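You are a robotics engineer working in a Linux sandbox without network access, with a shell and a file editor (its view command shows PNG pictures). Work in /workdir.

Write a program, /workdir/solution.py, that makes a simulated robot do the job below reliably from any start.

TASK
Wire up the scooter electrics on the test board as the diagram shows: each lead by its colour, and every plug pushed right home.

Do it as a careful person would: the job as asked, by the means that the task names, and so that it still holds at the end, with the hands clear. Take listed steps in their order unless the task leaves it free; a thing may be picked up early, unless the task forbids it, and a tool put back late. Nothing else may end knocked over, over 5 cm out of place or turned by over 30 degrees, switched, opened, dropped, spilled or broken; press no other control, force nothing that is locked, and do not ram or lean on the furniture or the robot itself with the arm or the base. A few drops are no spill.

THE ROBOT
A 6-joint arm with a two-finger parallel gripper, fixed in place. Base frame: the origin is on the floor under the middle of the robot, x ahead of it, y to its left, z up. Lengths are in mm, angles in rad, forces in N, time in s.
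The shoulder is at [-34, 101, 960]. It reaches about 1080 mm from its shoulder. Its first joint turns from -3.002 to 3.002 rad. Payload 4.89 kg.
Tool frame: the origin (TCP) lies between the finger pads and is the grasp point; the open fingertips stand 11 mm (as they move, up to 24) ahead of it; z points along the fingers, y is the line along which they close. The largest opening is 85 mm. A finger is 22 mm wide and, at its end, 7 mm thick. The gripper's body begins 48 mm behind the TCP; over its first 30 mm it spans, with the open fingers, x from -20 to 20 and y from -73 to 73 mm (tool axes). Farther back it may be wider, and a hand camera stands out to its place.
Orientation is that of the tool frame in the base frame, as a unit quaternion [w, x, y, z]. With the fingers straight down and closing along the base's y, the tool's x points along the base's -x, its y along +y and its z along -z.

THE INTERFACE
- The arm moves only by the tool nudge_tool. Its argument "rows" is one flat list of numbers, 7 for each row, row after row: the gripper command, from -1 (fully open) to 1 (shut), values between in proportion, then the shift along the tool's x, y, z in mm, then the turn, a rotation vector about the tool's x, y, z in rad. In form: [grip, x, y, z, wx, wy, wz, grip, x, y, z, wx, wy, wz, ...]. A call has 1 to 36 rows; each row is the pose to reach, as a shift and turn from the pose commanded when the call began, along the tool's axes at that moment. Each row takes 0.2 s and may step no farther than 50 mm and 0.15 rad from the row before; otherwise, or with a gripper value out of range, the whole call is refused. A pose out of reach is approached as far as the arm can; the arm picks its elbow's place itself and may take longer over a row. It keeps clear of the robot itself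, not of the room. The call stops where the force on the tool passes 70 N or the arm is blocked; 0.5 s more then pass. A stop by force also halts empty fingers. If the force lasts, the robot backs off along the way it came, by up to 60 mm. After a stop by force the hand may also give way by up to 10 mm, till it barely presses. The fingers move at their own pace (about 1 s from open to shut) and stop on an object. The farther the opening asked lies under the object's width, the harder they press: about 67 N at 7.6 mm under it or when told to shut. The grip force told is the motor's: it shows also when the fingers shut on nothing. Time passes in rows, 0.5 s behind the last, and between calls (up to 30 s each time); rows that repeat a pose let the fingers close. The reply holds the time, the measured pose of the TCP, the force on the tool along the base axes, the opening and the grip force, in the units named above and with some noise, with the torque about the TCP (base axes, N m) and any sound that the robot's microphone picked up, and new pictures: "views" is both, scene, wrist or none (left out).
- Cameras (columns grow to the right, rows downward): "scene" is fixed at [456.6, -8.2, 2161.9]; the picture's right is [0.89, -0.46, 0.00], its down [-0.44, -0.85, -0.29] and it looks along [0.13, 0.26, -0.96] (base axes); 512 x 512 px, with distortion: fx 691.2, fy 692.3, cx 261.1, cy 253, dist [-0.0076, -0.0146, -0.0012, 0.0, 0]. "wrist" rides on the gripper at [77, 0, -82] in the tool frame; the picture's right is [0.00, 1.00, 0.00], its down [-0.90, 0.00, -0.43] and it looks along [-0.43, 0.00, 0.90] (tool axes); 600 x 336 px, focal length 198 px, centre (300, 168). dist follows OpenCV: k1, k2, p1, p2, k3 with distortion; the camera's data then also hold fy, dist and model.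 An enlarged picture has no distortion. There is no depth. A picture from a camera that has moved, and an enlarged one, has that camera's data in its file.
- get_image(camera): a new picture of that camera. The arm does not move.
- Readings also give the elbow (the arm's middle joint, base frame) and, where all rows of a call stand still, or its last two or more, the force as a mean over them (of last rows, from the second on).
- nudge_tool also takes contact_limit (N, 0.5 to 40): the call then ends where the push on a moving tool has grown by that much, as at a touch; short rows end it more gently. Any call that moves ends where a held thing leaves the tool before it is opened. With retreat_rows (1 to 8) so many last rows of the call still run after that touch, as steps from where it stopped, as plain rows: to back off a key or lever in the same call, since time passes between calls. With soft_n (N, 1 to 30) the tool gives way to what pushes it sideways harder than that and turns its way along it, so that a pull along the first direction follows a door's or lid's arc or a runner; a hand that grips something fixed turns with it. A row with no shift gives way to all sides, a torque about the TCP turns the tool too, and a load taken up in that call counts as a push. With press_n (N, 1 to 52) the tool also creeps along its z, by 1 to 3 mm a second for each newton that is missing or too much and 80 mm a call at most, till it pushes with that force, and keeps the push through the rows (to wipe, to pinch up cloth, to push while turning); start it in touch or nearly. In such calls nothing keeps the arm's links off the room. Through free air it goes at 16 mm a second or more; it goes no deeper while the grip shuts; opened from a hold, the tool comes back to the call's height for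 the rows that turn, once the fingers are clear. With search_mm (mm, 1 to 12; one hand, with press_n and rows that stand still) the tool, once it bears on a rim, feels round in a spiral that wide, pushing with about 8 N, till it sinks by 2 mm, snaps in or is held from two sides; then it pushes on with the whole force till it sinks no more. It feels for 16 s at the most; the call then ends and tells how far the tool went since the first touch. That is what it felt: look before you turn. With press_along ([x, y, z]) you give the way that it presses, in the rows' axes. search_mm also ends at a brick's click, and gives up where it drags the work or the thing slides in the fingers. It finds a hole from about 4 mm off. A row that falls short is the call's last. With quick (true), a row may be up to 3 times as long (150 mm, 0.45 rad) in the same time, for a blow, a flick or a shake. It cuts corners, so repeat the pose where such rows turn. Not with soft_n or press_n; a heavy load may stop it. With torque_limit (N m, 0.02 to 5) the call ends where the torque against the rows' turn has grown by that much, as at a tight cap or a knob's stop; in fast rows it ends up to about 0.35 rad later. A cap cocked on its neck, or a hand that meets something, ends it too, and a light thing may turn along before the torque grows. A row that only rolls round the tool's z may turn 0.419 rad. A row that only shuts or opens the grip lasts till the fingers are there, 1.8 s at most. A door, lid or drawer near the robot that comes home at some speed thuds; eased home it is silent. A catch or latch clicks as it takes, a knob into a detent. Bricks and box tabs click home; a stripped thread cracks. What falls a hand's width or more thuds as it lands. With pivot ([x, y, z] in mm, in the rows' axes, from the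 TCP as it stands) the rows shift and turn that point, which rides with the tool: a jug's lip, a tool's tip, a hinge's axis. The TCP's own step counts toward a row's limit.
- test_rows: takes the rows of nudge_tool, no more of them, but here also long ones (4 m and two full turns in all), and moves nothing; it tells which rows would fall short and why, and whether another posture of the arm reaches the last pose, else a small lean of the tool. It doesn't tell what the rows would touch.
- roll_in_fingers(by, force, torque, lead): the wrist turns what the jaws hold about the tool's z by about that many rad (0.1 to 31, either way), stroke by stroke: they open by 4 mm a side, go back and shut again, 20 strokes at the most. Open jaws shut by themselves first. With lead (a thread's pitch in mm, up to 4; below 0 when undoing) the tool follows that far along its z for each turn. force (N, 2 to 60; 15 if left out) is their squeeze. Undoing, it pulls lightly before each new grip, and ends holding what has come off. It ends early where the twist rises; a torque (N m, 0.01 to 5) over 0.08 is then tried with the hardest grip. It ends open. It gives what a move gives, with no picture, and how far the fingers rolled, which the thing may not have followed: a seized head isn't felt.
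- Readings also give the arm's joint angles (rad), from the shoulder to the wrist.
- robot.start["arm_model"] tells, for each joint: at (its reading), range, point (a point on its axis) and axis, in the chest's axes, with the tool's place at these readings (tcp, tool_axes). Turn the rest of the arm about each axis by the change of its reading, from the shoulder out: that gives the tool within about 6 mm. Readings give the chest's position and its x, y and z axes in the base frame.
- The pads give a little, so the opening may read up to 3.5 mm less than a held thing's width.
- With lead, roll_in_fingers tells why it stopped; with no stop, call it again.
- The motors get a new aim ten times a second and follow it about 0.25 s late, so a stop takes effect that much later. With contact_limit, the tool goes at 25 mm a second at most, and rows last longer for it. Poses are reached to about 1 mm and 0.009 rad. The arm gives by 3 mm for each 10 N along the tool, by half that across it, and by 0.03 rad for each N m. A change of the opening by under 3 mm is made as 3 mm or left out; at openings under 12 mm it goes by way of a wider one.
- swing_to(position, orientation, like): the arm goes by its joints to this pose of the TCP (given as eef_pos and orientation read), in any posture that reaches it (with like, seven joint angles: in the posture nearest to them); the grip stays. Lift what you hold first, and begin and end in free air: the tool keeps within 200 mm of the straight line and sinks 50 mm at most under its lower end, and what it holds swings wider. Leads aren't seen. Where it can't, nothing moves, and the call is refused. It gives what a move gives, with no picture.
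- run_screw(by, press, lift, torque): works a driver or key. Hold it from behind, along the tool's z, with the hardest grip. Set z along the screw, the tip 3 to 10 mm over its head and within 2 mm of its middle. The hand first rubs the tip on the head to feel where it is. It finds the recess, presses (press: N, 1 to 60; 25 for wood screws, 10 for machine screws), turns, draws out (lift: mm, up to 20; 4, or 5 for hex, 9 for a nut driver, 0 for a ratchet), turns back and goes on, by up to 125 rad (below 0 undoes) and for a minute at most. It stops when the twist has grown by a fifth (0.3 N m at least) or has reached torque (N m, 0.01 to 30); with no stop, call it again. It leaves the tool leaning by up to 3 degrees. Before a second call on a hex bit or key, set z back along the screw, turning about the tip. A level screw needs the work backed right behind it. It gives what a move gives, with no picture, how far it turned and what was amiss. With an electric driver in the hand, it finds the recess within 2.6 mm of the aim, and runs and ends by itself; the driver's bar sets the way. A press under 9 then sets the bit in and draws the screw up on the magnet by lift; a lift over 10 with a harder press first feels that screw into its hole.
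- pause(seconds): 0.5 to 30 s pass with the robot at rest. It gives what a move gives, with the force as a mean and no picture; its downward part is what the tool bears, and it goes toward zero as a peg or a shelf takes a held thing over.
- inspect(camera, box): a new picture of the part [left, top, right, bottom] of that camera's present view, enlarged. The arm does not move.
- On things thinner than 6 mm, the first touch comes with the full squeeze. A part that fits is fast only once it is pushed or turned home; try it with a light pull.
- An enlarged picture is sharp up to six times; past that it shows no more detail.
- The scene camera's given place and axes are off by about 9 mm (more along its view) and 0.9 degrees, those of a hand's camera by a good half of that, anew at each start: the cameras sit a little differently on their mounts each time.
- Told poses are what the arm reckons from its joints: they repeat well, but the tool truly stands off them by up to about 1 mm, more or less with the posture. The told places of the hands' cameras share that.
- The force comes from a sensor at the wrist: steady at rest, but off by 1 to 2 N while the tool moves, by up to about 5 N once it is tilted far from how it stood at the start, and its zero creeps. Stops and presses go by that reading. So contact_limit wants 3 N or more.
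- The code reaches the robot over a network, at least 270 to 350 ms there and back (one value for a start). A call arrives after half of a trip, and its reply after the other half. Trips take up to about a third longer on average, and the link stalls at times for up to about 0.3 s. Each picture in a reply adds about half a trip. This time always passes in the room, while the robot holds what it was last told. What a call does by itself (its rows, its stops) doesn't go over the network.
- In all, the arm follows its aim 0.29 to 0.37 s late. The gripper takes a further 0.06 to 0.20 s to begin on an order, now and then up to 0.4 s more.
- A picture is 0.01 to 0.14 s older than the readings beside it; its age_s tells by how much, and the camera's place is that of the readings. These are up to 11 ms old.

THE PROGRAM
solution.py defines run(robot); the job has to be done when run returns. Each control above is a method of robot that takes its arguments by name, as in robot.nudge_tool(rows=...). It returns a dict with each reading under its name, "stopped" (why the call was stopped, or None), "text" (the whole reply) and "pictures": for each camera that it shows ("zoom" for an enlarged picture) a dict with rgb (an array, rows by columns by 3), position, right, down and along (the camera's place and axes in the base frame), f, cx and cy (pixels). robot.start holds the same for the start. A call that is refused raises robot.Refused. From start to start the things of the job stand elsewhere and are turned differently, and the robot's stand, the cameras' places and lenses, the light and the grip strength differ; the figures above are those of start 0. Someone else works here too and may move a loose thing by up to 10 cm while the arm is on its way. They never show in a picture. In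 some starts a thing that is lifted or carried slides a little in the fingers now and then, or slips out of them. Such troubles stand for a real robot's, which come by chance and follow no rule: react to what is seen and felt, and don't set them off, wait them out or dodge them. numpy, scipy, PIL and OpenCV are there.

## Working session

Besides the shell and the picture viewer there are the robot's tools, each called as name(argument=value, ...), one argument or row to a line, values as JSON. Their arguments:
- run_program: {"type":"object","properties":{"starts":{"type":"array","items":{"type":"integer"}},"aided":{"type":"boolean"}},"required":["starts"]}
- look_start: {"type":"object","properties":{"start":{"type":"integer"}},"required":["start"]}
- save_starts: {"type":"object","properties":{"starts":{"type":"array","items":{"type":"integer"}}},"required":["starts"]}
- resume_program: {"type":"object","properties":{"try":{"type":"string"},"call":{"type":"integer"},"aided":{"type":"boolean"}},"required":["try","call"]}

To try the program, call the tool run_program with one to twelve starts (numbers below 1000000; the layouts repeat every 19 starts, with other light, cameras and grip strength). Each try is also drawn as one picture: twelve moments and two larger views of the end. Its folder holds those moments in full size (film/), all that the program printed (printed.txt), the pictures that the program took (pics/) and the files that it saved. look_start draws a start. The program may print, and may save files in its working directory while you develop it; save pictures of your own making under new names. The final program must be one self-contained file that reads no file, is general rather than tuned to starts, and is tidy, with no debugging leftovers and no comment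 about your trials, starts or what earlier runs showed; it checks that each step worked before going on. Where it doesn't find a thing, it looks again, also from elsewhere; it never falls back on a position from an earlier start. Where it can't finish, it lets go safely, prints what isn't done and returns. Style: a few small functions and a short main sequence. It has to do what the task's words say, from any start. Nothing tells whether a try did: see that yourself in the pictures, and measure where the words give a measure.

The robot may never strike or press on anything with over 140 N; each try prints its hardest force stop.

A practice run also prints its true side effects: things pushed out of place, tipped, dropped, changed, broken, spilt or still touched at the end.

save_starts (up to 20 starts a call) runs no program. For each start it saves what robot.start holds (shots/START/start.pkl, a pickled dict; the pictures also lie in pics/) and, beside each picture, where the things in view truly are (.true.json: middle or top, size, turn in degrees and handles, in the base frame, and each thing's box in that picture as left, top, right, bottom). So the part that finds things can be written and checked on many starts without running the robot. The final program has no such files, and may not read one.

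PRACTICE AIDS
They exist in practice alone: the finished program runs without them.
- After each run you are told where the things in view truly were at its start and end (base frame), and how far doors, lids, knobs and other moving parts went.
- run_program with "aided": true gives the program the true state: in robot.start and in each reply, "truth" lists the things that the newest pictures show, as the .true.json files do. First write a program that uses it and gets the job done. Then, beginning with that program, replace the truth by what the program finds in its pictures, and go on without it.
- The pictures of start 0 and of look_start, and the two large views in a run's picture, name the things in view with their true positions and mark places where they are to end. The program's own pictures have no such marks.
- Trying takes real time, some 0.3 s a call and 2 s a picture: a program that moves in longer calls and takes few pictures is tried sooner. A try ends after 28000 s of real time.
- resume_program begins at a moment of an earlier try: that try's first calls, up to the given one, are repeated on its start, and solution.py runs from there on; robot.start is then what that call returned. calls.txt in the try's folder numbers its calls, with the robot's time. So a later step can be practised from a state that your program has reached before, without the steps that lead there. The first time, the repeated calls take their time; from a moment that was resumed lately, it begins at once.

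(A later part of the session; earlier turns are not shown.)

run_program(
  starts=[829308,963028,845804,828618,898350,502461,495934,903420,858405,497832,383195,822073],
)

```text
start 829308: the program ran to its end; ended at 779 s after 350 calls; force stops 0; side effects: none; picture: runs/060_start829308/film.png
truly, at the start (base frame, mm): yellow lead middle [295.0, 447.0, 743.0]; yellow plug middle [340.0, 534.0, 746.0], turned -48.0 degrees; yellow plug middle [388.0, 480.0, 746.0], turned -48.0 degrees; red lead middle [371.0, 279.0, 743.0]; red plug middle [384.0, 377.0, 746.0], turned -29.0 degrees; red plug middle [447.0, 341.0, 746.0], turned -29.0 degrees; white lead middle [478.0, 175.0, 743.0]; white plug middle [524.0, 262.0, 746.0], turned -49.0 degrees; white plug middle [571.0, 208.0, 746.0], turned -49.0 degrees; purple lead middle [606.0, 149.0, 743.0]; purple plug middle [648.0, 238.0, 746.0], turned -47.0 degrees; purple plug middle [698.0, 186.0, 746.0], turned -47.0 degrees; blue lead middle [696.0, -7.0, 743.0]; blue plug middle [707.0, 90.0, 746.0], turned -28.0 degrees; blue plug middle [771.0, 57.0, 746.0], turned -28.0 degrees; green lead middle [776.0, -67.0, 743.0]
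truly, at the end (base frame, mm): yellow lead middle [484.0, 359.0, 767.0]; yellow plug middle [469.0, 483.0, 781.0], turned -45.0 degrees; yellow plug middle [606.0, 345.0, 782.0], turned -45.0 degrees; red lead middle [582.0, 259.0, 763.0]; red plug middle [571.0, 380.0, 781.0], turned -44.0 degrees; red plug middle [705.0, 245.0, 781.0], turned -45.0 degrees; white lead middle [393.0, 439.0, 766.0]; white plug middle [401.0, 550.0, 782.0], turned -45.0 degrees; white plug middle [504.0, 447.0, 782.0], turned -45.0 degrees; purple lead middle [807.0, 27.0, 764.0]; purple plug middle [812.0, 140.0, 782.0], turned -45.0 degrees; purple plug middle [921.0, 30.0, 782.0], turned -45.0 degrees; blue lead middle [654.0, 188.0, 766.0]; blue plug middle [642.0, 309.0, 782.0], turned -45.0 degrees; blue plug middle [776.0, 175.0, 781.0], turned -45.0 degrees; green lead middle [748.0, 91.0, 765.0]
Looking again: the board is not in view.
Looking again: the board is not in view.
Setback with the red lead: the plug did not snap in while it was held.
All leads are plugged in.

start 963028: the program ran to its end; ended at 731 s after 323 calls; force stops 0; side effects: none; picture: runs/060_start963028/film.png
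truly, at the start (base frame, mm): yellow lead middle [328.0, 513.0, 743.0]; yellow plug middle [369.0, 603.0, 746.0], turned -46.0 degrees; yellow plug middle [418.0, 550.0, 747.0], turned -45.0 degrees; red lead middle [418.0, 527.0, 743.0]; red plug middle [499.0, 583.0, 746.0], turned -77.0 degrees; red plug middle [516.0, 513.0, 746.0], turned -77.0 degrees; white lead middle [544.0, 363.0, 743.0]; white plug middle [575.0, 457.0, 746.0], turned -39.0 degrees; white plug middle [630.0, 411.0, 746.0], turned -39.0 degrees; purple lead middle [660.0, 314.0, 743.0]; purple plug middle [730.0, 383.0, 746.0], turned -67.0 degrees; purple plug middle [758.0, 317.0, 746.0], turned -67.0 degrees; blue lead middle [714.0, 119.0, 742.0]; blue plug middle [687.0, 213.0, 747.0], turned 2.0 degrees; blue plug middle [721.0, 206.0, 747.0], turned 17.0 degrees; green lead middle [801.0, 96.0, 743.0]
truly, at the end (base frame, mm): yellow lead middle [555.0, 501.0, 767.0]; yellow plug middle [539.0, 624.0, 782.0], turned -45.0 degrees; yellow plug middle [677.0, 486.0, 782.0], turned -45.0 degrees; red lead middle [654.0, 401.0, 763.0]; red plug middle [642.0, 522.0, 782.0], turned -45.0 degrees; red plug middle [776.0, 388.0, 782.0], turned -45.0 degrees; white lead middle [464.0, 580.0, 766.0]; white plug middle [472.0, 691.0, 782.0], turned -45.0 degrees; white plug middle [575.0, 589.0, 782.0], turned -45.0 degrees; purple lead middle [878.0, 167.0, 766.0]; purple plug middle [882.0, 281.0, 782.0], turned -45.0 degrees; purple plug middle [992.0, 172.0, 782.0], turned -44.0 degrees; blue lead middle [725.0, 330.0, 765.0]; blue plug middle [713.0, 451.0, 782.0], turned -45.0 degrees; blue plug middle [847.0, 317.0, 782.0], turned -45.0 degrees; green lead middle [818.0, 233.0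, 766.0]
All leads are plugged in.

start 845804: the program ran to its end; ended at 710 s after 331 calls; force stops 0; side effects: none; picture: runs/060_start845804/film.png
truly, at the start (base frame, mm): yellow lead middle [345.0, 398.0, 741.0]; yellow plug middle [383.0, 488.0, 746.0], turned -44.0 degrees; yellow plug middle [434.0, 438.0, 746.0], turned -44.0 degrees; red lead middle [425.0, 445.0, 743.0]; red plug middle [462.0, 541.0, 746.0], turned -62.0 degrees; red plug middle [496.0, 478.0, 746.0], turned -62.0 degrees; white lead middle [492.0, 375.0, 743.0]; white plug middle [566.0, 440.0, 746.0], turned -70.0 degrees; white plug middle [591.0, 372.0, 746.0], turned -70.0 degrees; purple lead middle [630.0, 226.0, 744.0]; purple plug middle [662.0, 320.0, 746.0], turned -40.0 degrees; purple plug middle [717.0, 274.0, 747.0], turned -40.0 degrees; blue lead middle [682.0, 181.0, 743.0]; blue plug middle [754.0, 249.0, 746.0], turned -67.0 degrees; blue plug middle [781.0, 182.0, 746.0], turned -68.0 degrees; green lead middle [853.0, -8.0, 743.0]
truly, at the end (base frame, mm): yellow lead middle [520.0, 465.0, 766.0]; yellow plug middle [504.0, 589.0, 782.0], turned -45.0 degrees; yellow plug middle [642.0, 451.0, 782.0], turned -45.0 degrees; red lead middle [628.0, 362.0, 762.0]; red plug middle [607.0, 486.0, 782.0], turned -45.0 degrees; red plug middle [741.0, 352.0, 782.0], turned -45.0 degrees; white lead middle [429.0, 545.0, 764.0]; white plug middle [437.0, 656.0, 781.0], turned -45.0 degrees; white plug middle [539.0, 553.0, 782.0], turned -45.0 degrees; purple lead middle [842.0, 131.0, 770.0]; purple plug middle [957.0, 136.0, 782.0], turned 135.0 degrees; purple plug middle [847.0, 246.0, 781.0], turned 135.0 degrees; blue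 lead middle [690.0, 294.0, 766.0]; blue plug middle [677.0, 415.0, 782.0], turned -44.0 degrees; blue plug middle [812.0, 281.0, 782.0], turned -45.0 degrees; green lead middle [783.0, 197.0, 767.0]
All leads are plugged in.

start 828618: the program ran to its end; ended at 680 s after 310 calls; force stops 0; side effects: none; picture: runs/060_start828618/film.png
truly, at the start (base frame, mm): yellow lead middle [360.0, 606.0, 743.0]; yellow plug middle [399.0, 696.0, 746.0], turned -45.0 degrees; yellow plug middle [450.0, 645.0, 746.0], turned -45.0 degrees; red lead middle [510.0, 311.0, 741.0]; red plug middle [510.0, 410.0, 746.0], turned -22.0 degrees; red plug middle [577.0, 383.0, 747.0], turned -22.0 degrees; white lead middle [594.0, 367.0, 743.0]; white plug middle [604.0, 465.0, 746.0], turned -28.0 degrees; white plug middle [668.0, 431.0, 746.0], turned -28.0 degrees; purple lead middle [671.0, 306.0, 743.0]; purple plug middle [734.0, 382.0, 746.0], turned -61.0 degrees; purple plug middle [769.0, 319.0, 746.0], turned -61.0 degrees; blue lead middle [762.0, 169.0, 743.0]; blue plug middle [804.0, 255.0, 746.0], turned -44.0 degrees; blue plug middle [856.0, 204.0, 746.0], turned -44.0 degrees; green lead middle [741.0, 76.0, 741.0]
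truly, at the end (base frame, mm): yellow lead middle [555.0, 501.0, 767.0]; yellow plug middle [539.0, 624.0, 782.0], turned -45.0 degrees; yellow plug middle [677.0, 486.0, 782.0], turned -45.0 degrees; red lead middle [655.0, 400.0, 765.0]; red plug middle [642.0, 522.0, 782.0], turned -45.0 degrees; red plug middle [776.0, 387.0, 782.0], turned -45.0 degrees; white lead middle [464.0, 580.0, 766.0]; white plug middle [472.0, 691.0, 782.0], turned -45.0 degrees; white plug middle [575.0, 589.0, 782.0], turned -45.0 degrees; purple lead middle [878.0, 167.0, 766.0]; purple plug middle [882.0, 281.0, 782.0], turned -45.0 degrees; purple plug middle [992.0, 171.0, 782.0], turned -44.0 degrees; blue lead middle [724.0, 330.0, 767.0]; blue plug middle [713.0, 451.0, 782.0], turned -45.0 degrees; blue plug middle [847.0, 317.0, 782.0], turned -45.0 degrees; green lead middle [818.0, 233.0, 767.0]
All leads are plugged in.

start 898350: the program ran to its end; ended at 713 s after 314 calls; force stops 0; side effects: none; picture: runs/060_start898350/film.png
truly, at the start (base frame, mm): yellow lead middle [279.0, 485.0, 743.0]; yellow plug middle [330.0, 569.0, 746.0], turned -53.0 degrees; yellow plug middle [374.0, 512.0, 746.0], turned -53.0 degrees; red lead middle [411.0, 242.0, 743.0]; red plug middle [395.0, 340.0, 746.0], turned -12.0 degrees; red plug middle [465.0, 324.0, 746.0], turned -12.0 degrees; white lead middle [518.0, 181.0, 743.0]; white plug middle [506.0, 279.0, 746.0], turned -14.0 degrees; white plug middle [576.0, 261.0, 746.0], turned -14.0 degrees; purple lead middle [626.0, 129.0, 743.0]; purple plug middle [648.0, 225.0, 746.0], turned -34.0 degrees; purple plug middle [707.0, 185.0, 746.0], turned -34.0 degrees; blue lead middle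 [710.0, 29.0, 743.0]; blue plug middle [740.0, 123.0, 746.0], turned -39.0 degrees; blue plug middle [796.0, 77.0, 746.0], turned -39.0 degrees; green lead middle [817.0, -62.0, 743.0]
truly, at the end (base frame, mm): yellow lead middle [484.0, 359.0, 767.0]; yellow plug middle [469.0, 483.0, 782.0], turned -45.0 degrees; yellow plug middle [606.0, 345.0, 782.0], turned -46.0 degrees; red lead middle [584.0, 258.0, 764.0]; red plug middle [571.0, 380.0, 782.0], turned -45.0 degrees; red plug middle [705.0, 246.0, 782.0], turned -45.0 degrees; white lead middle [393.0, 438.0, 765.0]; white plug middle [401.0, 550.0, 782.0], turned -45.0 degrees; white plug middle [504.0, 447.0, 782.0], turned -45.0 degrees; purple lead middle [807.0, 26.0, 766.0]; purple plug middle [812.0, 140.0, 782.0], turned -45.0 degrees; purple plug middle [921.0, 30.0, 782.0], turned -45.0 degrees; blue lead middle [654.0, 188.0, 766.0]; blue plug middle [642.0, 309.0, 782.0], turned -45.0 degrees; blue plug middle [776.0, 175.0, 781.0], turned -45.0 degrees; green lead middle [748.0, 91.0, 767.0]
All leads are plugged in.

start 502461: the program ran to its end; ended at 684 s after 313 calls; force stops 0; side effects: none; picture: runs/060_start502461/film.png
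truly, at the start (base frame, mm): yellow lead middle [285.0, 536.0, 743.0]; yellow plug middle [378.0, 568.0, 746.0], turned -50.0 degrees; red lead middle [364.0, 319.0, 742.0]; red plug middle [416.0, 403.0, 746.0], turned -54.0 degrees; red plug middle [459.0, 345.0, 746.0], turned -54.0 degrees; white lead middle [473.0, 367.0, 743.0]; white plug middle [522.0, 453.0, 746.0], turned -51.0 degrees; white plug middle [567.0, 397.0, 746.0], turned -51.0 degrees; purple lead middle [543.0, 214.0, 743.0]; purple plug middle [559.0, 311.0, 746.0], turned -31.0 degrees; purple plug middle [621.0, 274.0, 746.0], turned -31.0 degrees; blue lead middle [514.0, 158.0, 743.0]; blue plug middle [556.0, 248.0, 747.0], turned -45.0 degrees; blue plug middle [605.0, 195.0, 746.0], turned -46.0 degrees; green lead middle [688.0, 142.0, 743.0]; green plug middle [762.0, 207.0, 746.0], turned -70.0 degrees
truly, at the end (base frame, mm): yellow lead middle [449.0, 465.0, 767.0]; yellow plug middle [433.0, 589.0, 782.0], turned -45.0 degrees; yellow plug middle [571.0, 451.0, 782.0], turned -45.0 degrees; red lead middle [549.0, 364.0, 765.0]; red plug middle [536.0, 486.0, 782.0], turned -45.0 degrees; red plug middle [670.0, 352.0, 782.0], turned -45.0 degrees; white lead middle [358.0, 545.0, 765.0]; white plug middle [366.0, 656.0, 782.0], turned -45.0 degrees; white plug middle [468.0, 553.0, 781.0], turned -45.0 degrees; purple lead middle [772.0, 132.0, 764.0]; purple plug middle [776.0, 246.0, 782.0], turned -45.0 degrees; purple plug middle [886.0, 136.0, 782.0], turned -45.0 degrees; blue lead middle [619.0, 294.0, 767.0]; blue plug middle [607.0, 415.0, 782.0], turned -44.0 degrees; blue plug middle [741.0, 281.0, 782.0], turned -45.0 degrees; green lead middle [712.0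, 197.0, 765.0]
All leads are plugged in.

start 495934: the program ran to its end; ended at 697 s after 316 calls; force stops 0; side effects: none; picture: runs/060_start495934/film.png
truly, at the start (base frame, mm): yellow lead middle [295.0, 447.0, 743.0]; yellow plug middle [340.0, 534.0, 746.0], turned -48.0 degrees; yellow plug middle [388.0, 480.0, 746.0], turned -48.0 degrees; red lead middle [371.0, 279.0, 743.0]; red plug middle [384.0, 377.0, 746.0], turned -29.0 degrees; red plug middle [447.0, 341.0, 746.0], turned -29.0 degrees; white lead middle [478.0, 175.0, 743.0]; white plug middle [524.0, 262.0, 746.0], turned -49.0 degrees; white plug middle [571.0, 208.0, 746.0], turned -49.0 degrees; purple lead middle [606.0, 149.0, 743.0]; purple plug middle [648.0, 238.0, 746.0], turned -47.0 degrees; purple plug middle [698.0, 186.0, 746.0], turned -47.0 degrees; blue lead middle [696.0, -7.0, 743.0]; blue plug middle [707.0, 90.0, 746.0], turned -28.0 degrees; blue plug middle [771.0, 57.0, 746.0], turned -28.0 degrees; green lead middle [776.0, -67.0, 743.0]
truly, at the end (base frame, mm): yellow lead middle [484.0, 359.0, 767.0]; yellow plug middle [469.0, 483.0, 782.0], turned -45.0 degrees; yellow plug middle [606.0, 345.0, 782.0], turned -45.0 degrees; red lead middle [584.0, 258.0, 764.0]; red plug middle [571.0, 380.0, 782.0], turned -45.0 degrees; red plug middle [705.0, 246.0, 782.0], turned -46.0 degrees; white lead middle [391.0, 440.0, 766.0]; white plug middle [401.0, 550.0, 782.0], turned -45.0 degrees; white plug middle [504.0, 447.0, 782.0], turned -45.0 degrees; purple lead middle [807.0, 26.0, 766.0]; purple plug middle [812.0, 140.0, 782.0], turned -45.0 degrees; purple plug middle [921.0, 30.0, 782.0], turned -45.0 degrees; blue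 lead middle [654.0, 188.0, 767.0]; blue plug middle [642.0, 309.0, 782.0], turned -45.0 degrees; blue plug middle [776.0, 175.0, 781.0], turned -45.0 degrees; green lead middle [748.0, 91.0, 766.0]
All leads are plugged in.

start 903420: the program ran to its end; ended at 883 s after 406 calls; force stops 0; side effects: none; picture: runs/060_start903420/film.png
truly, at the start (base frame, mm): yellow lead middle [403.0, 422.0, 743.0]; yellow plug middle [440.0, 513.0, 746.0], turned -44.0 degrees; yellow plug middle [492.0, 463.0, 746.0], turned -44.0 degrees; red lead middle [456.0, 337.0, 743.0]; red plug middle [521.0, 411.0, 746.0], turned -62.0 degrees; red plug middle [554.0, 348.0, 746.0], turned -62.0 degrees; white lead middle [557.0, 278.0, 743.0]; white plug middle [637.0, 336.0, 746.0], turned -75.0 degrees; white plug middle [655.0, 267.0, 746.0], turned -75.0 degrees; purple lead middle [759.0, 147.0, 743.0]; purple plug middle [752.0, 245.0, 746.0], turned -17.0 degrees; purple plug middle [821.0, 223.0, 746.0], turned -17.0 degrees; blue lead middle [639.0, 113.0, 742.0]; blue plug middle [704.0, 187.0, 746.0], turned -62.0 degrees; blue plug middle [737.0, 124.0, 747.0], turned -63.0 degrees; green lead middle [854.0, 10.0, 743.0]
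truly, at the end (base frame, mm): yellow lead middle [592.0, 395.0, 763.0]; yellow plug middle [575.0, 518.0, 782.0], turned -45.0 degrees; yellow plug middle [712.0, 380.0, 782.0], turned -45.0 degrees; red lead middle [690.0, 293.0, 765.0]; red plug middle [677.0, 416.0, 781.0], turned -45.0 degrees; red plug middle [811.0, 281.0, 782.0], turned -45.0 degrees; white lead middle [522.0, 475.0, 791.0]; white plug middle [610.0, 483.0, 782.0], turned -46.0 degrees; white plug middle [508.0, 584.0, 782.0], turned -43.0 degrees; purple lead middle [914.0, 62.0, 766.0]; purple plug middle [918.0, 175.0, 782.0], turned -45.0 degrees; purple plug middle [1027.0, 66.0, 782.0], turned -45.0 degrees; blue lead middle [759.0, 224.0, 768.0]; blue plug middle [748.0, 345.0, 782.0], turned -45.0 degrees; blue plug middle [882.0, 211.0, 782.0], turned -45.0 degrees; green lead middle [854.0, 127.0, 766.0]
Setback with the white lead: the fingers cannot get at the plug.
Setback with the white lead: the fingers cannot get at the plug.
Setback with the white lead: the fingers cannot get at the plug.
Setback with the white lead: the cord caught on something or slipped.
Setback with the white lead: the fingers cannot get at the plug.
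Setback with the white lead: the fingers cannot get at the plug.
Setback with the white lead: the fingers shut to 0.0 mm.
Setback with the white lead: the fingers cannot get at the plug.
Setback with the white lead: the fingers cannot get at the plug.
All leads are plugged in.

start 858405: the program ran to its end; ended at 859 s after 382 calls; force stops 0; side effects: none; picture: runs/060_start858405/film.png
truly, at the start (base frame, mm): yellow lead middle [416.0, 409.0, 743.0]; yellow plug middle [430.0, 506.0, 746.0], turned -29.0 degrees; yellow plug middle [492.0, 471.0, 746.0], turned -29.0 degrees; red lead middle [523.0, 375.0, 743.0]; red plug middle [564.0, 465.0, 746.0], turned -46.0 degrees; red plug middle [614.0, 413.0, 746.0], turned -46.0 degrees; white lead middle [611.0, 260.0, 743.0]; white plug middle [659.0, 346.0, 746.0], turned -50.0 degrees; white plug middle [705.0, 291.0, 746.0], turned -50.0 degrees; purple lead middle [715.0, 166.0, 743.0]; purple plug middle [750.0, 258.0, 746.0], turned -42.0 degrees; purple plug middle [803.0, 210.0, 746.0], turned -42.0 degrees; blue lead middle [651.0, 114.0, 742.0]; blue plug middle [724.0, 179.0, 747.0], turned -69.0 degrees; blue plug middle [749.0, 113.0, 746.0], turned -69.0 degrees; green lead middle [874.0, 12.0, 743.0]
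truly, at the end (base frame, mm): yellow lead middle [590.0, 394.0, 768.0]; yellow plug middle [575.0, 518.0, 782.0], turned -45.0 degrees; yellow plug middle [712.0, 380.0, 782.0], turned -45.0 degrees; red lead middle [688.0, 295.0, 765.0]; red plug middle [677.0, 416.0, 782.0], turned -44.0 degrees; red plug middle [811.0, 281.0, 782.0], turned -45.0 degrees; white lead middle [499.0, 473.0, 767.0]; white plug middle [507.0, 585.0, 782.0], turned -45.0 degrees; white plug middle [610.0, 483.0, 782.0], turned -45.0 degrees; purple lead middle [914.0, 61.0, 765.0]; purple plug middle [918.0, 175.0, 782.0], turned -45.0 degrees; purple plug middle [1027.0, 66.0, 781.0], turned -44.0 degrees; blue lead middle [760.0, 224.0, 766.0]; blue plug middle [748.0, 345.0, 782.0], turned -45.0 degrees; blue plug middle [882.0, 211.0, 782.0], turned -45.0 degrees; green lead middle [854.0, 127.0, 765.0]
Setback with the red lead: the plug did not snap in while it was held.
Setback with the red lead: the plug did not snap in while it was held.
All leads are plugged in.

start 497832: the program ran to its end; ended at 698 s after 319 calls; force stops 0; side effects: none; picture: runs/060_start497832/film.png
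truly, at the start (base frame, mm): yellow lead middle [328.0, 512.0, 743.0]; yellow plug middle [369.0, 603.0, 746.0], turned -46.0 degrees; yellow plug middle [418.0, 550.0, 747.0], turned -45.0 degrees; red lead middle [418.0, 527.0, 743.0]; red plug middle [499.0, 583.0, 746.0], turned -77.0 degrees; red plug middle [516.0, 513.0, 746.0], turned -77.0 degrees; white lead middle [544.0, 363.0, 743.0]; white plug middle [575.0, 457.0, 746.0], turned -39.0 degrees; white plug middle [631.0, 411.0, 746.0], turned -39.0 degrees; purple lead middle [660.0, 314.0, 743.0]; purple plug middle [730.0, 383.0, 746.0], turned -67.0 degrees; purple plug middle [758.0, 317.0, 746.0], turned -67.0 degrees; blue lead middle [714.0, 119.0, 742.0]; blue plug middle [688.0, 213.0, 747.0], turned 2.0 degrees; blue plug middle [721.0, 206.0, 747.0], turned 17.0 degrees; green lead middle [801.0, 96.0, 743.0]
truly, at the end (base frame, mm): yellow lead middle [556.0, 501.0, 766.0]; yellow plug middle [539.0, 624.0, 782.0], turned -45.0 degrees; yellow plug middle [677.0, 486.0, 782.0], turned -45.0 degrees; red lead middle [655.0, 401.0, 762.0]; red plug middle [642.0, 522.0, 782.0], turned -45.0 degrees; red plug middle [776.0, 387.0, 782.0], turned -45.0 degrees; white lead middle [464.0, 580.0, 765.0]; white plug middle [472.0, 691.0, 782.0], turned -45.0 degrees; white plug middle [575.0, 589.0, 781.0], turned -45.0 degrees; purple lead middle [878.0, 168.0, 765.0]; purple plug middle [882.0, 281.0, 782.0], turned -45.0 degrees; purple plug middle [992.0, 172.0, 782.0], turned -45.0 degrees; blue lead middle [725.0, 329.0, 765.0]; blue plug middle [713.0, 451.0, 782.0], turned -44.0 degrees; blue plug middle [847.0, 317.0, 782.0], turned -45.0 degrees; green lead middle [818.0, 233.0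, 766.0]
All leads are plugged in.

start 383195: the program ran to its end; ended at 767 s after 341 calls; force stops 0; side effects: none; picture: runs/060_start383195/film.png
truly, at the start (base frame, mm): yellow lead middle [251.0, 320.0, 743.0]; yellow plug middle [332.0, 376.0, 746.0], turned -77.0 degrees; yellow plug middle [349.0, 306.0, 746.0], turned -77.0 degrees; red lead middle [417.0, 230.0, 743.0]; red plug middle [439.0, 326.0, 746.0], turned -35.0 degrees; red plug middle [499.0, 286.0, 746.0], turned -35.0 degrees; white lead middle [502.0, 97.0, 743.0]; white plug middle [552.0, 182.0, 746.0], turned -52.0 degrees; white plug middle [597.0, 125.0, 746.0], turned -52.0 degrees; purple lead middle [608.0, 39.0, 743.0]; purple plug middle [656.0, 125.0, 746.0], turned -51.0 degrees; purple plug middle [702.0, 69.0, 746.0], turned -51.0 degrees; blue lead middle [697.0, -113.0, 743.0]; blue plug middle [726.0, -19.0, 746.0], turned -38.0 degrees; blue plug middle [782.0, -64.0, 746.0], turned -38.0 degrees; green lead middle [788.0, -199.0, 743.0]
truly, at the end (base frame, mm): yellow lead middle [520.0, 253.0, 767.0]; yellow plug middle [504.0, 377.0, 782.0], turned -45.0 degrees; yellow plug middle [642.0, 239.0, 782.0], turned -46.0 degrees; red lead middle [619.0, 152.0, 765.0]; red plug middle [607.0, 274.0, 782.0], turned -45.0 degrees; red plug middle [741.0, 140.0, 782.0], turned -45.0 degrees; white lead middle [427.0, 333.0, 766.0]; white plug middle [437.0, 444.0, 782.0], turned -45.0 degrees; white plug middle [539.0, 341.0, 782.0], turned -45.0 degrees; purple lead middle [843.0, -80.0, 766.0]; purple plug middle [847.0, 34.0, 782.0], turned -45.0 degrees; purple plug middle [957.0, -76.0, 782.0], turned -45.0 degrees; blue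 lead middle [689.0, 82.0, 769.0]; blue plug middle [677.0, 204.0, 782.0], turned -45.0 degrees; blue plug middle [812.0, 69.0, 782.0], turned -45.0 degrees; green lead middle [783.0, -15.0, 767.0]
Setback with the purple lead: the cord caught on something or slipped.
All leads are plugged in.

start 822073: the program ran to its end; ended at 725 s after 333 calls; force stops 0; side effects: none; picture: runs/060_start822073/film.png
truly, at the start (base frame, mm): yellow lead middle [345.0, 398.0, 741.0]; yellow plug middle [383.0, 488.0, 746.0], turned -44.0 degrees; yellow plug middle [434.0, 438.0, 746.0], turned -44.0 degrees; red lead middle [425.0, 445.0, 743.0]; red plug middle [462.0, 541.0, 746.0], turned -62.0 degrees; red plug middle [496.0, 478.0, 746.0], turned -62.0 degrees; white lead middle [492.0, 375.0, 743.0]; white plug middle [566.0, 440.0, 746.0], turned -70.0 degrees; white plug middle [591.0, 372.0, 746.0], turned -70.0 degrees; purple lead middle [630.0, 226.0, 744.0]; purple plug middle [662.0, 320.0, 746.0], turned -40.0 degrees; purple plug middle [717.0, 274.0, 747.0], turned -40.0 degrees; blue lead middle [682.0, 181.0, 743.0]; blue plug middle [754.0, 249.0, 746.0], turned -67.0 degrees; blue plug middle [781.0, 182.0, 746.0], turned -68.0 degrees; green lead middle [853.0, -8.0, 743.0]
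truly, at the end (base frame, mm): yellow lead middle [520.0, 465.0, 767.0]; yellow plug middle [504.0, 589.0, 782.0], turned -45.0 degrees; yellow plug middle [642.0, 451.0, 782.0], turned -45.0 degrees; red lead middle [628.0, 362.0, 762.0]; red plug middle [607.0, 486.0, 782.0], turned -45.0 degrees; red plug middle [741.0, 352.0, 782.0], turned -45.0 degrees; white lead middle [429.0, 544.0, 764.0]; white plug middle [437.0, 656.0, 781.0], turned -45.0 degrees; white plug middle [539.0, 553.0, 782.0], turned -45.0 degrees; purple lead middle [843.0, 131.0, 771.0]; purple plug middle [956.0, 136.0, 782.0], turned 136.0 degrees; purple plug middle [847.0, 246.0, 782.0], turned 135.0 degrees; blue lead middle [689.0, 293.0, 768.0]; blue plug middle [677.0, 415.0, 782.0], turned -44.0 degrees; blue plug middle [811.0, 281.0, 782.0], turned -45.0 degrees; green lead middle [783.0, 197.0, 767.0]
All leads are plugged in.
```

```bash
cd /workdir && sed -n 420,720p solution.py
```

```text
    """How well a mask seen from above fits a pattern, for each turn and place."""
    x, y = np.meshgrid(*[np.arange(-33, 33.1, step)] * 2)
    scores = []
    for turn in turns:
        along, aside = x * np.cos(turn) + y * np.sin(turn), np.abs(y * np.cos(turn) - x * np.sin(turn))
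        areas = [(weight, (along >= a) & (along <= b) & (aside >= c) & (aside <= d)) for weight, a, b, c, d in pattern]
        scores.append(cv2.filter2D(mask, -1, sum(weight * area / area.sum() for weight, area in areas)))
    return np.array(scores)


def table_grid(board, middle, half_width, half_depth, height, step):
    along, depth, _ = board.local(middle)
    return Frame(board.at(along, depth, height), board.heading).grid(half_width, half_depth, step)


def others(view, colour, among=COLOURS):
    """1 where a lead of another colour shows."""
    return np.max([view.mask(other) * (other != colour) for other in {colour, *among}], 0)


def spot_plugs(view, colour, board, middle, half_width, half_depth, step=1.5):
    """The plugs of a colour that lie on the table around a point, the clearest first."""
    grid = table_grid(board, middle, half_width, half_depth, PLUG_RADIUS, step)
    depth, turns = board.local(grid)[..., 1], np.radians(np.arange(0, 360, 10))
    disc = cv2.getStructuringElement(cv2.MORPH_ELLIPSE, (int(8 / step) | 1,) * 2)
    mask = cv2.morphologyEx(view.sample(view.mask(colour), grid) * (depth < 0), cv2.MORPH_CLOSE, disc)
    thick = step * ndimage.distance_transform_edt(mask > 0.5) > PLUG_RADIUS - 1.3
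    scores = match(mask, PLUG_PATTERN, turns, step)
    best, plugs = scores.max(0) - 0.25 * ~ndimage.binary_dilation(thick, iterations=int(9 / step)), []
    while best.max() > 0.75:
        row, column = np.unravel_index(best.argmax(), best.shape)
        plug = Plug(grid[row, column], direction(board.heading - np.pi / 2 + turns[scores[:, row, column].argmax()]))
        offset = grid - plug.centre
        best[(np.abs(offset @ plug.axis + 7) < 38) & (np.abs(np.cross(offset, plug.axis)[..., 2]) < 11)] = 0
        plugs += [plug] if BENCH_FRONT + 10 < depth[row, column] < -16 else []
    return plugs


def spot_cord(views, colour, board, middle, half_width, half_depth, step=1.5):
    """Points of a cord with room for a finger on each side, its headings there and how clear they are."""
    grid = table_grid(board, middle, half_width, half_depth, CORD_RADIUS, step)
    turns = np.radians(np.arange(0, 180, 10))
    scores = np.max([match(view.sample(view.mask(colour), grid), CORD_PATTERN, turns, step)
                     - 6 * match(view.sample(others(view, colour), grid), FINGER_PATTERN, turns, step)
                     for view in views], 0)
    best = scores.max(0)
    found = (best > 0.4) & (best == ndimage.maximum_filter(best, 3)) & (board.local(grid)[..., 1] < -30)
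    if not found.any():
        raise Failed("the cord is nowhere free to take")
    return grid[found], board.heading - np.pi / 2 + turns[scores.argmax(0)[found]], best[found]


def outline(view, plug, held):
    """Points on a plug's edges in a view, with outward normals. The fingers hide a held plug's sides."""
    rings = [(13.7, 6.4, angle) for angle in (8, 22, 36, 50)]
    rings += [(-14, 6.45, angle) for angle in ((20, 35, 48, 60) if held else (90, 105, 120))]
    rings += [(-22, 3.2, 90), (-23.5, 3.0, 90), (-24, 2.95, 110), (-24, 2.95, 125)]
    rings += [] if held else [(along, 6.4, 90) for along in (-12, -6, -2, 2, 6, 11)]
    along, radius, angle = np.array(rings + [(t, r, -a) for t, r, a in rings]).T[..., None]
    cos, sin = np.cos(np.radians(angle)), np.sin(np.radians(angle))
    sight = unit(plug.centre - view.eye)
    side, slant = unit(np.cross(plug.axis, sight)), plug.axis @ sight
    top = np.copysign(1, slant) * np.cross(plug.axis, side)
    points = plug.centre + along * plug.axis + radius * (cos * top + sin * side)
    return points, unit(cos * np.cross(sight, side) + max(abs(slant), 0.05) * sin * side)


def fit_plug(views, colour, guess, slack, held=False):
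    """The pose near a guess that best fits a plug's edges, and the share of the edges that it finds.

    slack says how far off the guess may well be: sideways, lengthways, in height, heading and tilt."""
    frame = Frame(guess.centre, heading_of(guess.axis))

    def posed(x):
        return Plug(frame.at(*x[:3]), direction(frame.heading + x[3], np.arcsin(guess.axis[2]) + x[4]))

    def misses(x, edges):
        return np.concatenate([np.where(seen, ((outline(view, posed(x), held)[0] - view.eye) * normals).sum(1), 9)
                               for view, normals, seen in edges])

    def errors(x, edges, scale):
        return np.r_[np.arctan(misses(x, edges) / scale), x / slack]

    x, tints = np.zeros(5), [view.tint(colour) for view in views]
    for reach in (4.0, 3.0, 2.0, 1.2, 0.8):
        edges = []
        for view, tint in zip(views, tints):
            points, normals = outline(view, posed(x), held)
            offsets, heights = find_edges(view, tint, points, normals, reach)
            rays = unit(points + offsets[:, None] * normals - view.eye)
            edges.append((view, unit(normals - rays * (normals * rays).sum(1, keepdims=True)), heights > 0.05))
        x = least_squares(errors, x, args=(edges, reach / 2.5), x_scale=slack).x
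    return posed(x), np.mean(np.abs(misses(x, edges)) < 0.5)


# ---------------------------------------------------------------- planning

# seated: sockets that are done; freed: leads known to lie under no other; holds: where cords were taken.
Job = namedtuple("Job", "hand board wiring seated freed holds")
GRIP_BACK = 2.5  # the fingers' middle lies this far behind the plug's
CARRY_HEIGHT, CARRY_DEPTH, TRAVEL_HEIGHT = 58.0, -85.0, 170.0
LOOP_DEPTH, CLEAR_DEPTH = -165.0, -195.0  # plugged-in leads hang out so far; clear of them and of the edge
STATIONS = (40, 200, 370, 540, 700)  # places along the board from which the table is looked over
SNAG = 7.0  # a pull that means a cord is caught


def home(board, socket):
    return Plug(board.at(SOCKETS[socket], -PLUG_FACE, SOCKET_HEIGHT), direction(board.heading))


def reverse(plug):
    return Plug(plug.centre, -plug.axis)


def open_sockets(job, colour):
    return [socket for socket in job.wiring[colour] if socket not in job.seated]


def anchors(job, colour):
    return [home(job.board, socket).centre for socket in job.wiring[colour] if socket in job.seated]


def span_middle(job, colour):
    return SOCKETS[list(job.wiring[colour])].mean()


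def grip_pose(plug, lean):
    """Where the tool stands to grip a plug low and by its middle."""
    heading = heading_of(plug.axis)
    reach = FINGER_LENGTH + (FINGER_HALF_WIDTH * np.sin(lean) - PLUG_RADIUS + 0.6) / np.cos(lean)
    return Pose(plug.centre - GRIP_BACK * plug.axis - reach * tool_axes(heading, lean)[:, 2], heading, lean)


def fits(job, pose):
    """Whether the arm can take a pose, with the hand clear of the board."""
    along, depth, height = job.board.local(pose.position + HAND_CORNERS @ tool_axes(*pose[1:]).T).T
    hits = (along > -75) & (along < 795) & (depth > np.where(height < 15, -13, -3)) & (height < 140)
    cramped = np.linalg.norm((pose.position - job.hand.shoulder)[:2]) < ARM_FOLDED
    return not (hits.any() or cramped) and job.hand.reaches(pose) and abs(job.hand.wrist_angle(pose)) < WRIST_RANGE


def lean_for(job, plug, socket):
    """The least lean with which the hand can both take a plug and set it in a socket, or None."""
    spare = 0.05 + max(plug.axis[2], 0)  # levelling a tilted plug takes away some of the lean
    return next((lean for lean in np.arange(LEAN, 0.57, 0.05) if fits(job, grip_pose(plug, lean))
                 and job.hand.reaches(grip_pose(home(job.board, socket), lean - spare))), None)


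def under_loop(job, colour, point):
    """Whether a point lies where another lead hangs from its sockets."""
    along, depth, _ = job.board.local(point)
    spans = [SOCKETS[list(ends)] for other, ends in job.wiring.items()
             if other != colour and job.seated.issuperset(ends)]
    return any(np.hypot((along - span.mean()) / (np.ptp(span) / 2 + 20), depth / LOOP_DEPTH) < 1 for span in spans)


def next_end(job, colour, plugs, trailing):
    """A plug and its socket. The end that leads on the way goes first, so that the cord stays untwisted."""
    sockets = open_sockets(job, colour)
    plugs = sorted(plugs, key=lambda plug: job.board.local(plug.centre)[0])
    rightwards = SOCKETS[sockets].mean() > np.mean([job.board.local(plug.centre)[0] for plug in plugs])
    side = -1 if rightwards != trailing else 0
    return plugs[side], sockets[side]


def free_spot(job, colour, views, sockets, lag=0.0, backwards=False):
    """A pose on clear table for the plugs of some sockets.

    The hand that lays them down is a lag behind them, or holds a plug backwards."""
    board, middle, pair = job.board, SOCKETS[sockets].mean(), len(sockets) == 2
    spread, stagger = (55, 2 * lag - CORD_LENGTH) if pair else (0, 0)
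    masks = [others(view, colour) for view in views]
    patch = np.meshgrid(np.arange(-35 - spread, 36 + spread, 4.0), np.arange(-45 - stagger, 36, 3.0))

    def cost(spot):
        frame, grasp = Frame(spot.centre, heading_of(spot.axis)), spot.centre - lag * spot.axis
        landings = [Plug(frame.at(aside, -back), spot.axis) for aside in {-spread, spread} for back in {0, stagger}]
        along, depth, _ = board.local(np.array([plug.centre for plug in landings])).T
        if (board.local(grasp)[1] < BENCH_FRONT - 25 or along.min() < -220 or depth.min() < -210 or depth.max() > -50
                or any(np.linalg.norm(grasp - anchor) + 25 * abs(wrap(heading_of(grasp - anchor) - frame.heading))
                       > CORD_LENGTH - lag - 10 for anchor in anchors(job, colour))):
            return np.inf
        clutter = np.min([view.sample(mask, frame.at(*patch), 0.3) for view, mask in zip(views, masks)], 0).mean()
        unfit = any(lean_for(job, plug, sockets[0]) is None for plug in landings + [reverse(spot)] * backwards)
        covered = any(under_loop(job, colour, plug.centre) for plug in landings)
        way = np.linalg.norm(spot.centre - board.at(middle, -110))
        turn = abs(wrap(frame.heading - board.heading))
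        return 30 * clutter + 10 * unfit + covered / 2 + way / 400 + (0.4 if pair else 0.1) * turn

    return min((Plug(board.at(along, depth, PLUG_RADIUS), direction(board.heading + turn))
                for along in np.r_[middle, np.arange(max(middle - 300, -160), middle + 300, 20)]
                for depth in (-100, -80, -120, -150, -180) for turn in (0, -0.75, 0.75, -1.5, 1.5)), key=cost)


# ---------------------------------------------------------------- looking for leads

def fly_to(job, pose):
    """Goes to a pose high over the table, first rising clear of the board and of the robot itself."""
    hand = job.hand
    along, depth, height = job.board.local(hand.position)
    clear = job.board.at(along, max(depth, CLEAR_DEPTH), max(height, TRAVEL_HEIGHT))
    if not hand.move(hand.shifted(clear - hand.position), pose):
        hand.move(pose)


def dive_to(job, pose):
    """Goes down to a pose in front of the board, first drawing back from over its units."""
    over = max(job.board.local(job.hand.position)[1] + 30, 0)
    job.hand.move(job.hand.shifted(-over * direction(job.board.heading)), pose)


def overview(job, along):
    target = job.board.at(along, -160)
    fly_to(job, job.hand.vantage(target, job.board.heading, 0.1, 330, 0.2))
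    return job.hand.look(target, 1.5)


def table_grey(job):
    view = overview(job, 200)
    grid = table_grid(job.board, job.board.at(200, -130), 250, 100, 0, 4)
    return np.median(view.sample(view.picture["rgb"], grid).reshape(-1, 3), 0)


def find_plugs(job, colour):
    """Looks along the table until it has seen a lead's loose plugs from near: the views and the plugs."""
    board, wanted, views, plugs = job.board, len(open_sockets(job, colour)), [], []
    for along in sorted(STATIONS, key=lambda along: abs(along - span_middle(job, colour))):
        views.append(overview(job, along))
        plugs += [plug for plug in spot_plugs(views[-1], colour, board, board.at(along, -150), 330, 160)
                  if abs(np.clip(board.local(plug.centre)[0], STATIONS[0], STATIONS[-1]) - along) < 150
                  and all(np.linalg.norm(plug.centre - known.centre) > 20 for known in plugs)]
        if len(plugs) >= wanted:
            break
    return views, plugs[:wanted]


def look_down(job, point, heading):
    fly_to(job, job.hand.vantage(point, heading, 0.0, 270, 0.05))
    return job.hand.look(point, 2.5)


def crowded(job, view, colour, plug):
    """Whether a cord crosses over a plug, or a plugged-in one is in the fingers' way down to it."""
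    frame = Frame(plug.centre, heading_of(plug.axis))
    aside, along = np.meshgrid(np.arange(-20, 20.1, 1.0), np.arange(-17, 10, 1.0))
    fixed = others(view, colour, [other for other in job.wiring if anchors(job, other)])
    hanging = np.mean([view.sample(fixed, frame.at(aside, along - 0.2 * up, up)) for up in (-3, 12, 27)])
    beside = view.sample(view.mask(colour), frame.at(aside, along))[np.abs(aside) > 11].mean()
    over = view.sample(others(view, colour), frame.at(aside, along + 4))[np.abs(aside) < 4].mean()
    return hanging > 0.03 or beside > 0.15 or over > 0.05


def examine(job, colour, plug, socket, insist):
    """Measures a loose plug from above and from behind, and makes sure that the fingers have room."""
    hand = job.hand
    heading = job.board.heading if lean_for(job, plug, socket) is None else heading_of(plug.axis)
    above = look_down(job, plug.centre, heading)
    plugs = spot_plugs(above, colour, job.board, plug.centre, 45, 45, 1.0) or [plug]
    centre, axis = min(plugs, key=lambda seen: np.linalg.norm(seen.centre - plug.centre))
    plug, _ = max((fit_plug([above], colour, Plug(centre, way), [5, 5, 0.3, 0.3, 0.01]) for way in (axis, -axis)),
                  key=lambda fit: fit[1])
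    taken = reverse(plug) if lean_for(job, plug, socket) is None else plug
    lean = lean_for(job, taken, socket)
    if lean is None or crowded(job, above, colour, plug) and not insist:
        raise Failed("the fingers cannot get at the plug")
    pose = grip_pose(taken, lean)
    dive_to(job, pose._replace(position=pose.position + 75 * UP - 35 * taken.axis))
    behind = hand.look(plug.centre - 10 * plug.axis, 2.8)
    plug, share = fit_plug([above, behind], colour, plug, [5, 5, 5, 0.3, 0.1])
    if share < 0.65:
        raise Failed("the plug is not where it was seen")
    return plug


def plug_at(job, colour, socket):
    """The plug of a colour that stands in a socket, however deep, or None."""
    hand, goal = job.hand, home(job.board, socket)
    fly_to(job, hand.vantage(goal.centre, job.board.heading, 0.1, 230, 0.1))
    view = hand.look(goal.centre, 4)
    drooping = Plug(goal.centre - 5 * goal.axis - 2.5 * UP, direction(job.board.heading, 0.13))
    plug, share = max((fit_plug([view], colour, guess, [1, 4, 0.3, 0.1, 0.05]) for guess in (goal, drooping)),
                      key=lambda fit: fit[1])
    return plug if share > 0.45 else None


def shortfall(job, plug):
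    """How far a plug that stands in a socket is short of home."""
    return np.inf if plug is None else -PLUG_FACE - job.board.local(plug.centre)[1]


# ---------------------------------------------------------------- handling plugs

def come_down(job, pose, opening):
    """Lowers the open fingers gently round something."""
    hand = job.hand
    hand.gap = opening
    dive_to(job, pose._replace(position=pose.position + 45 * UP))
    hand.move(pose, step=5, limit=5)
    if np.linalg.norm(hand.position - pose.position) > 4.5:
        raise Failed("the fingers met something on their way down")
```

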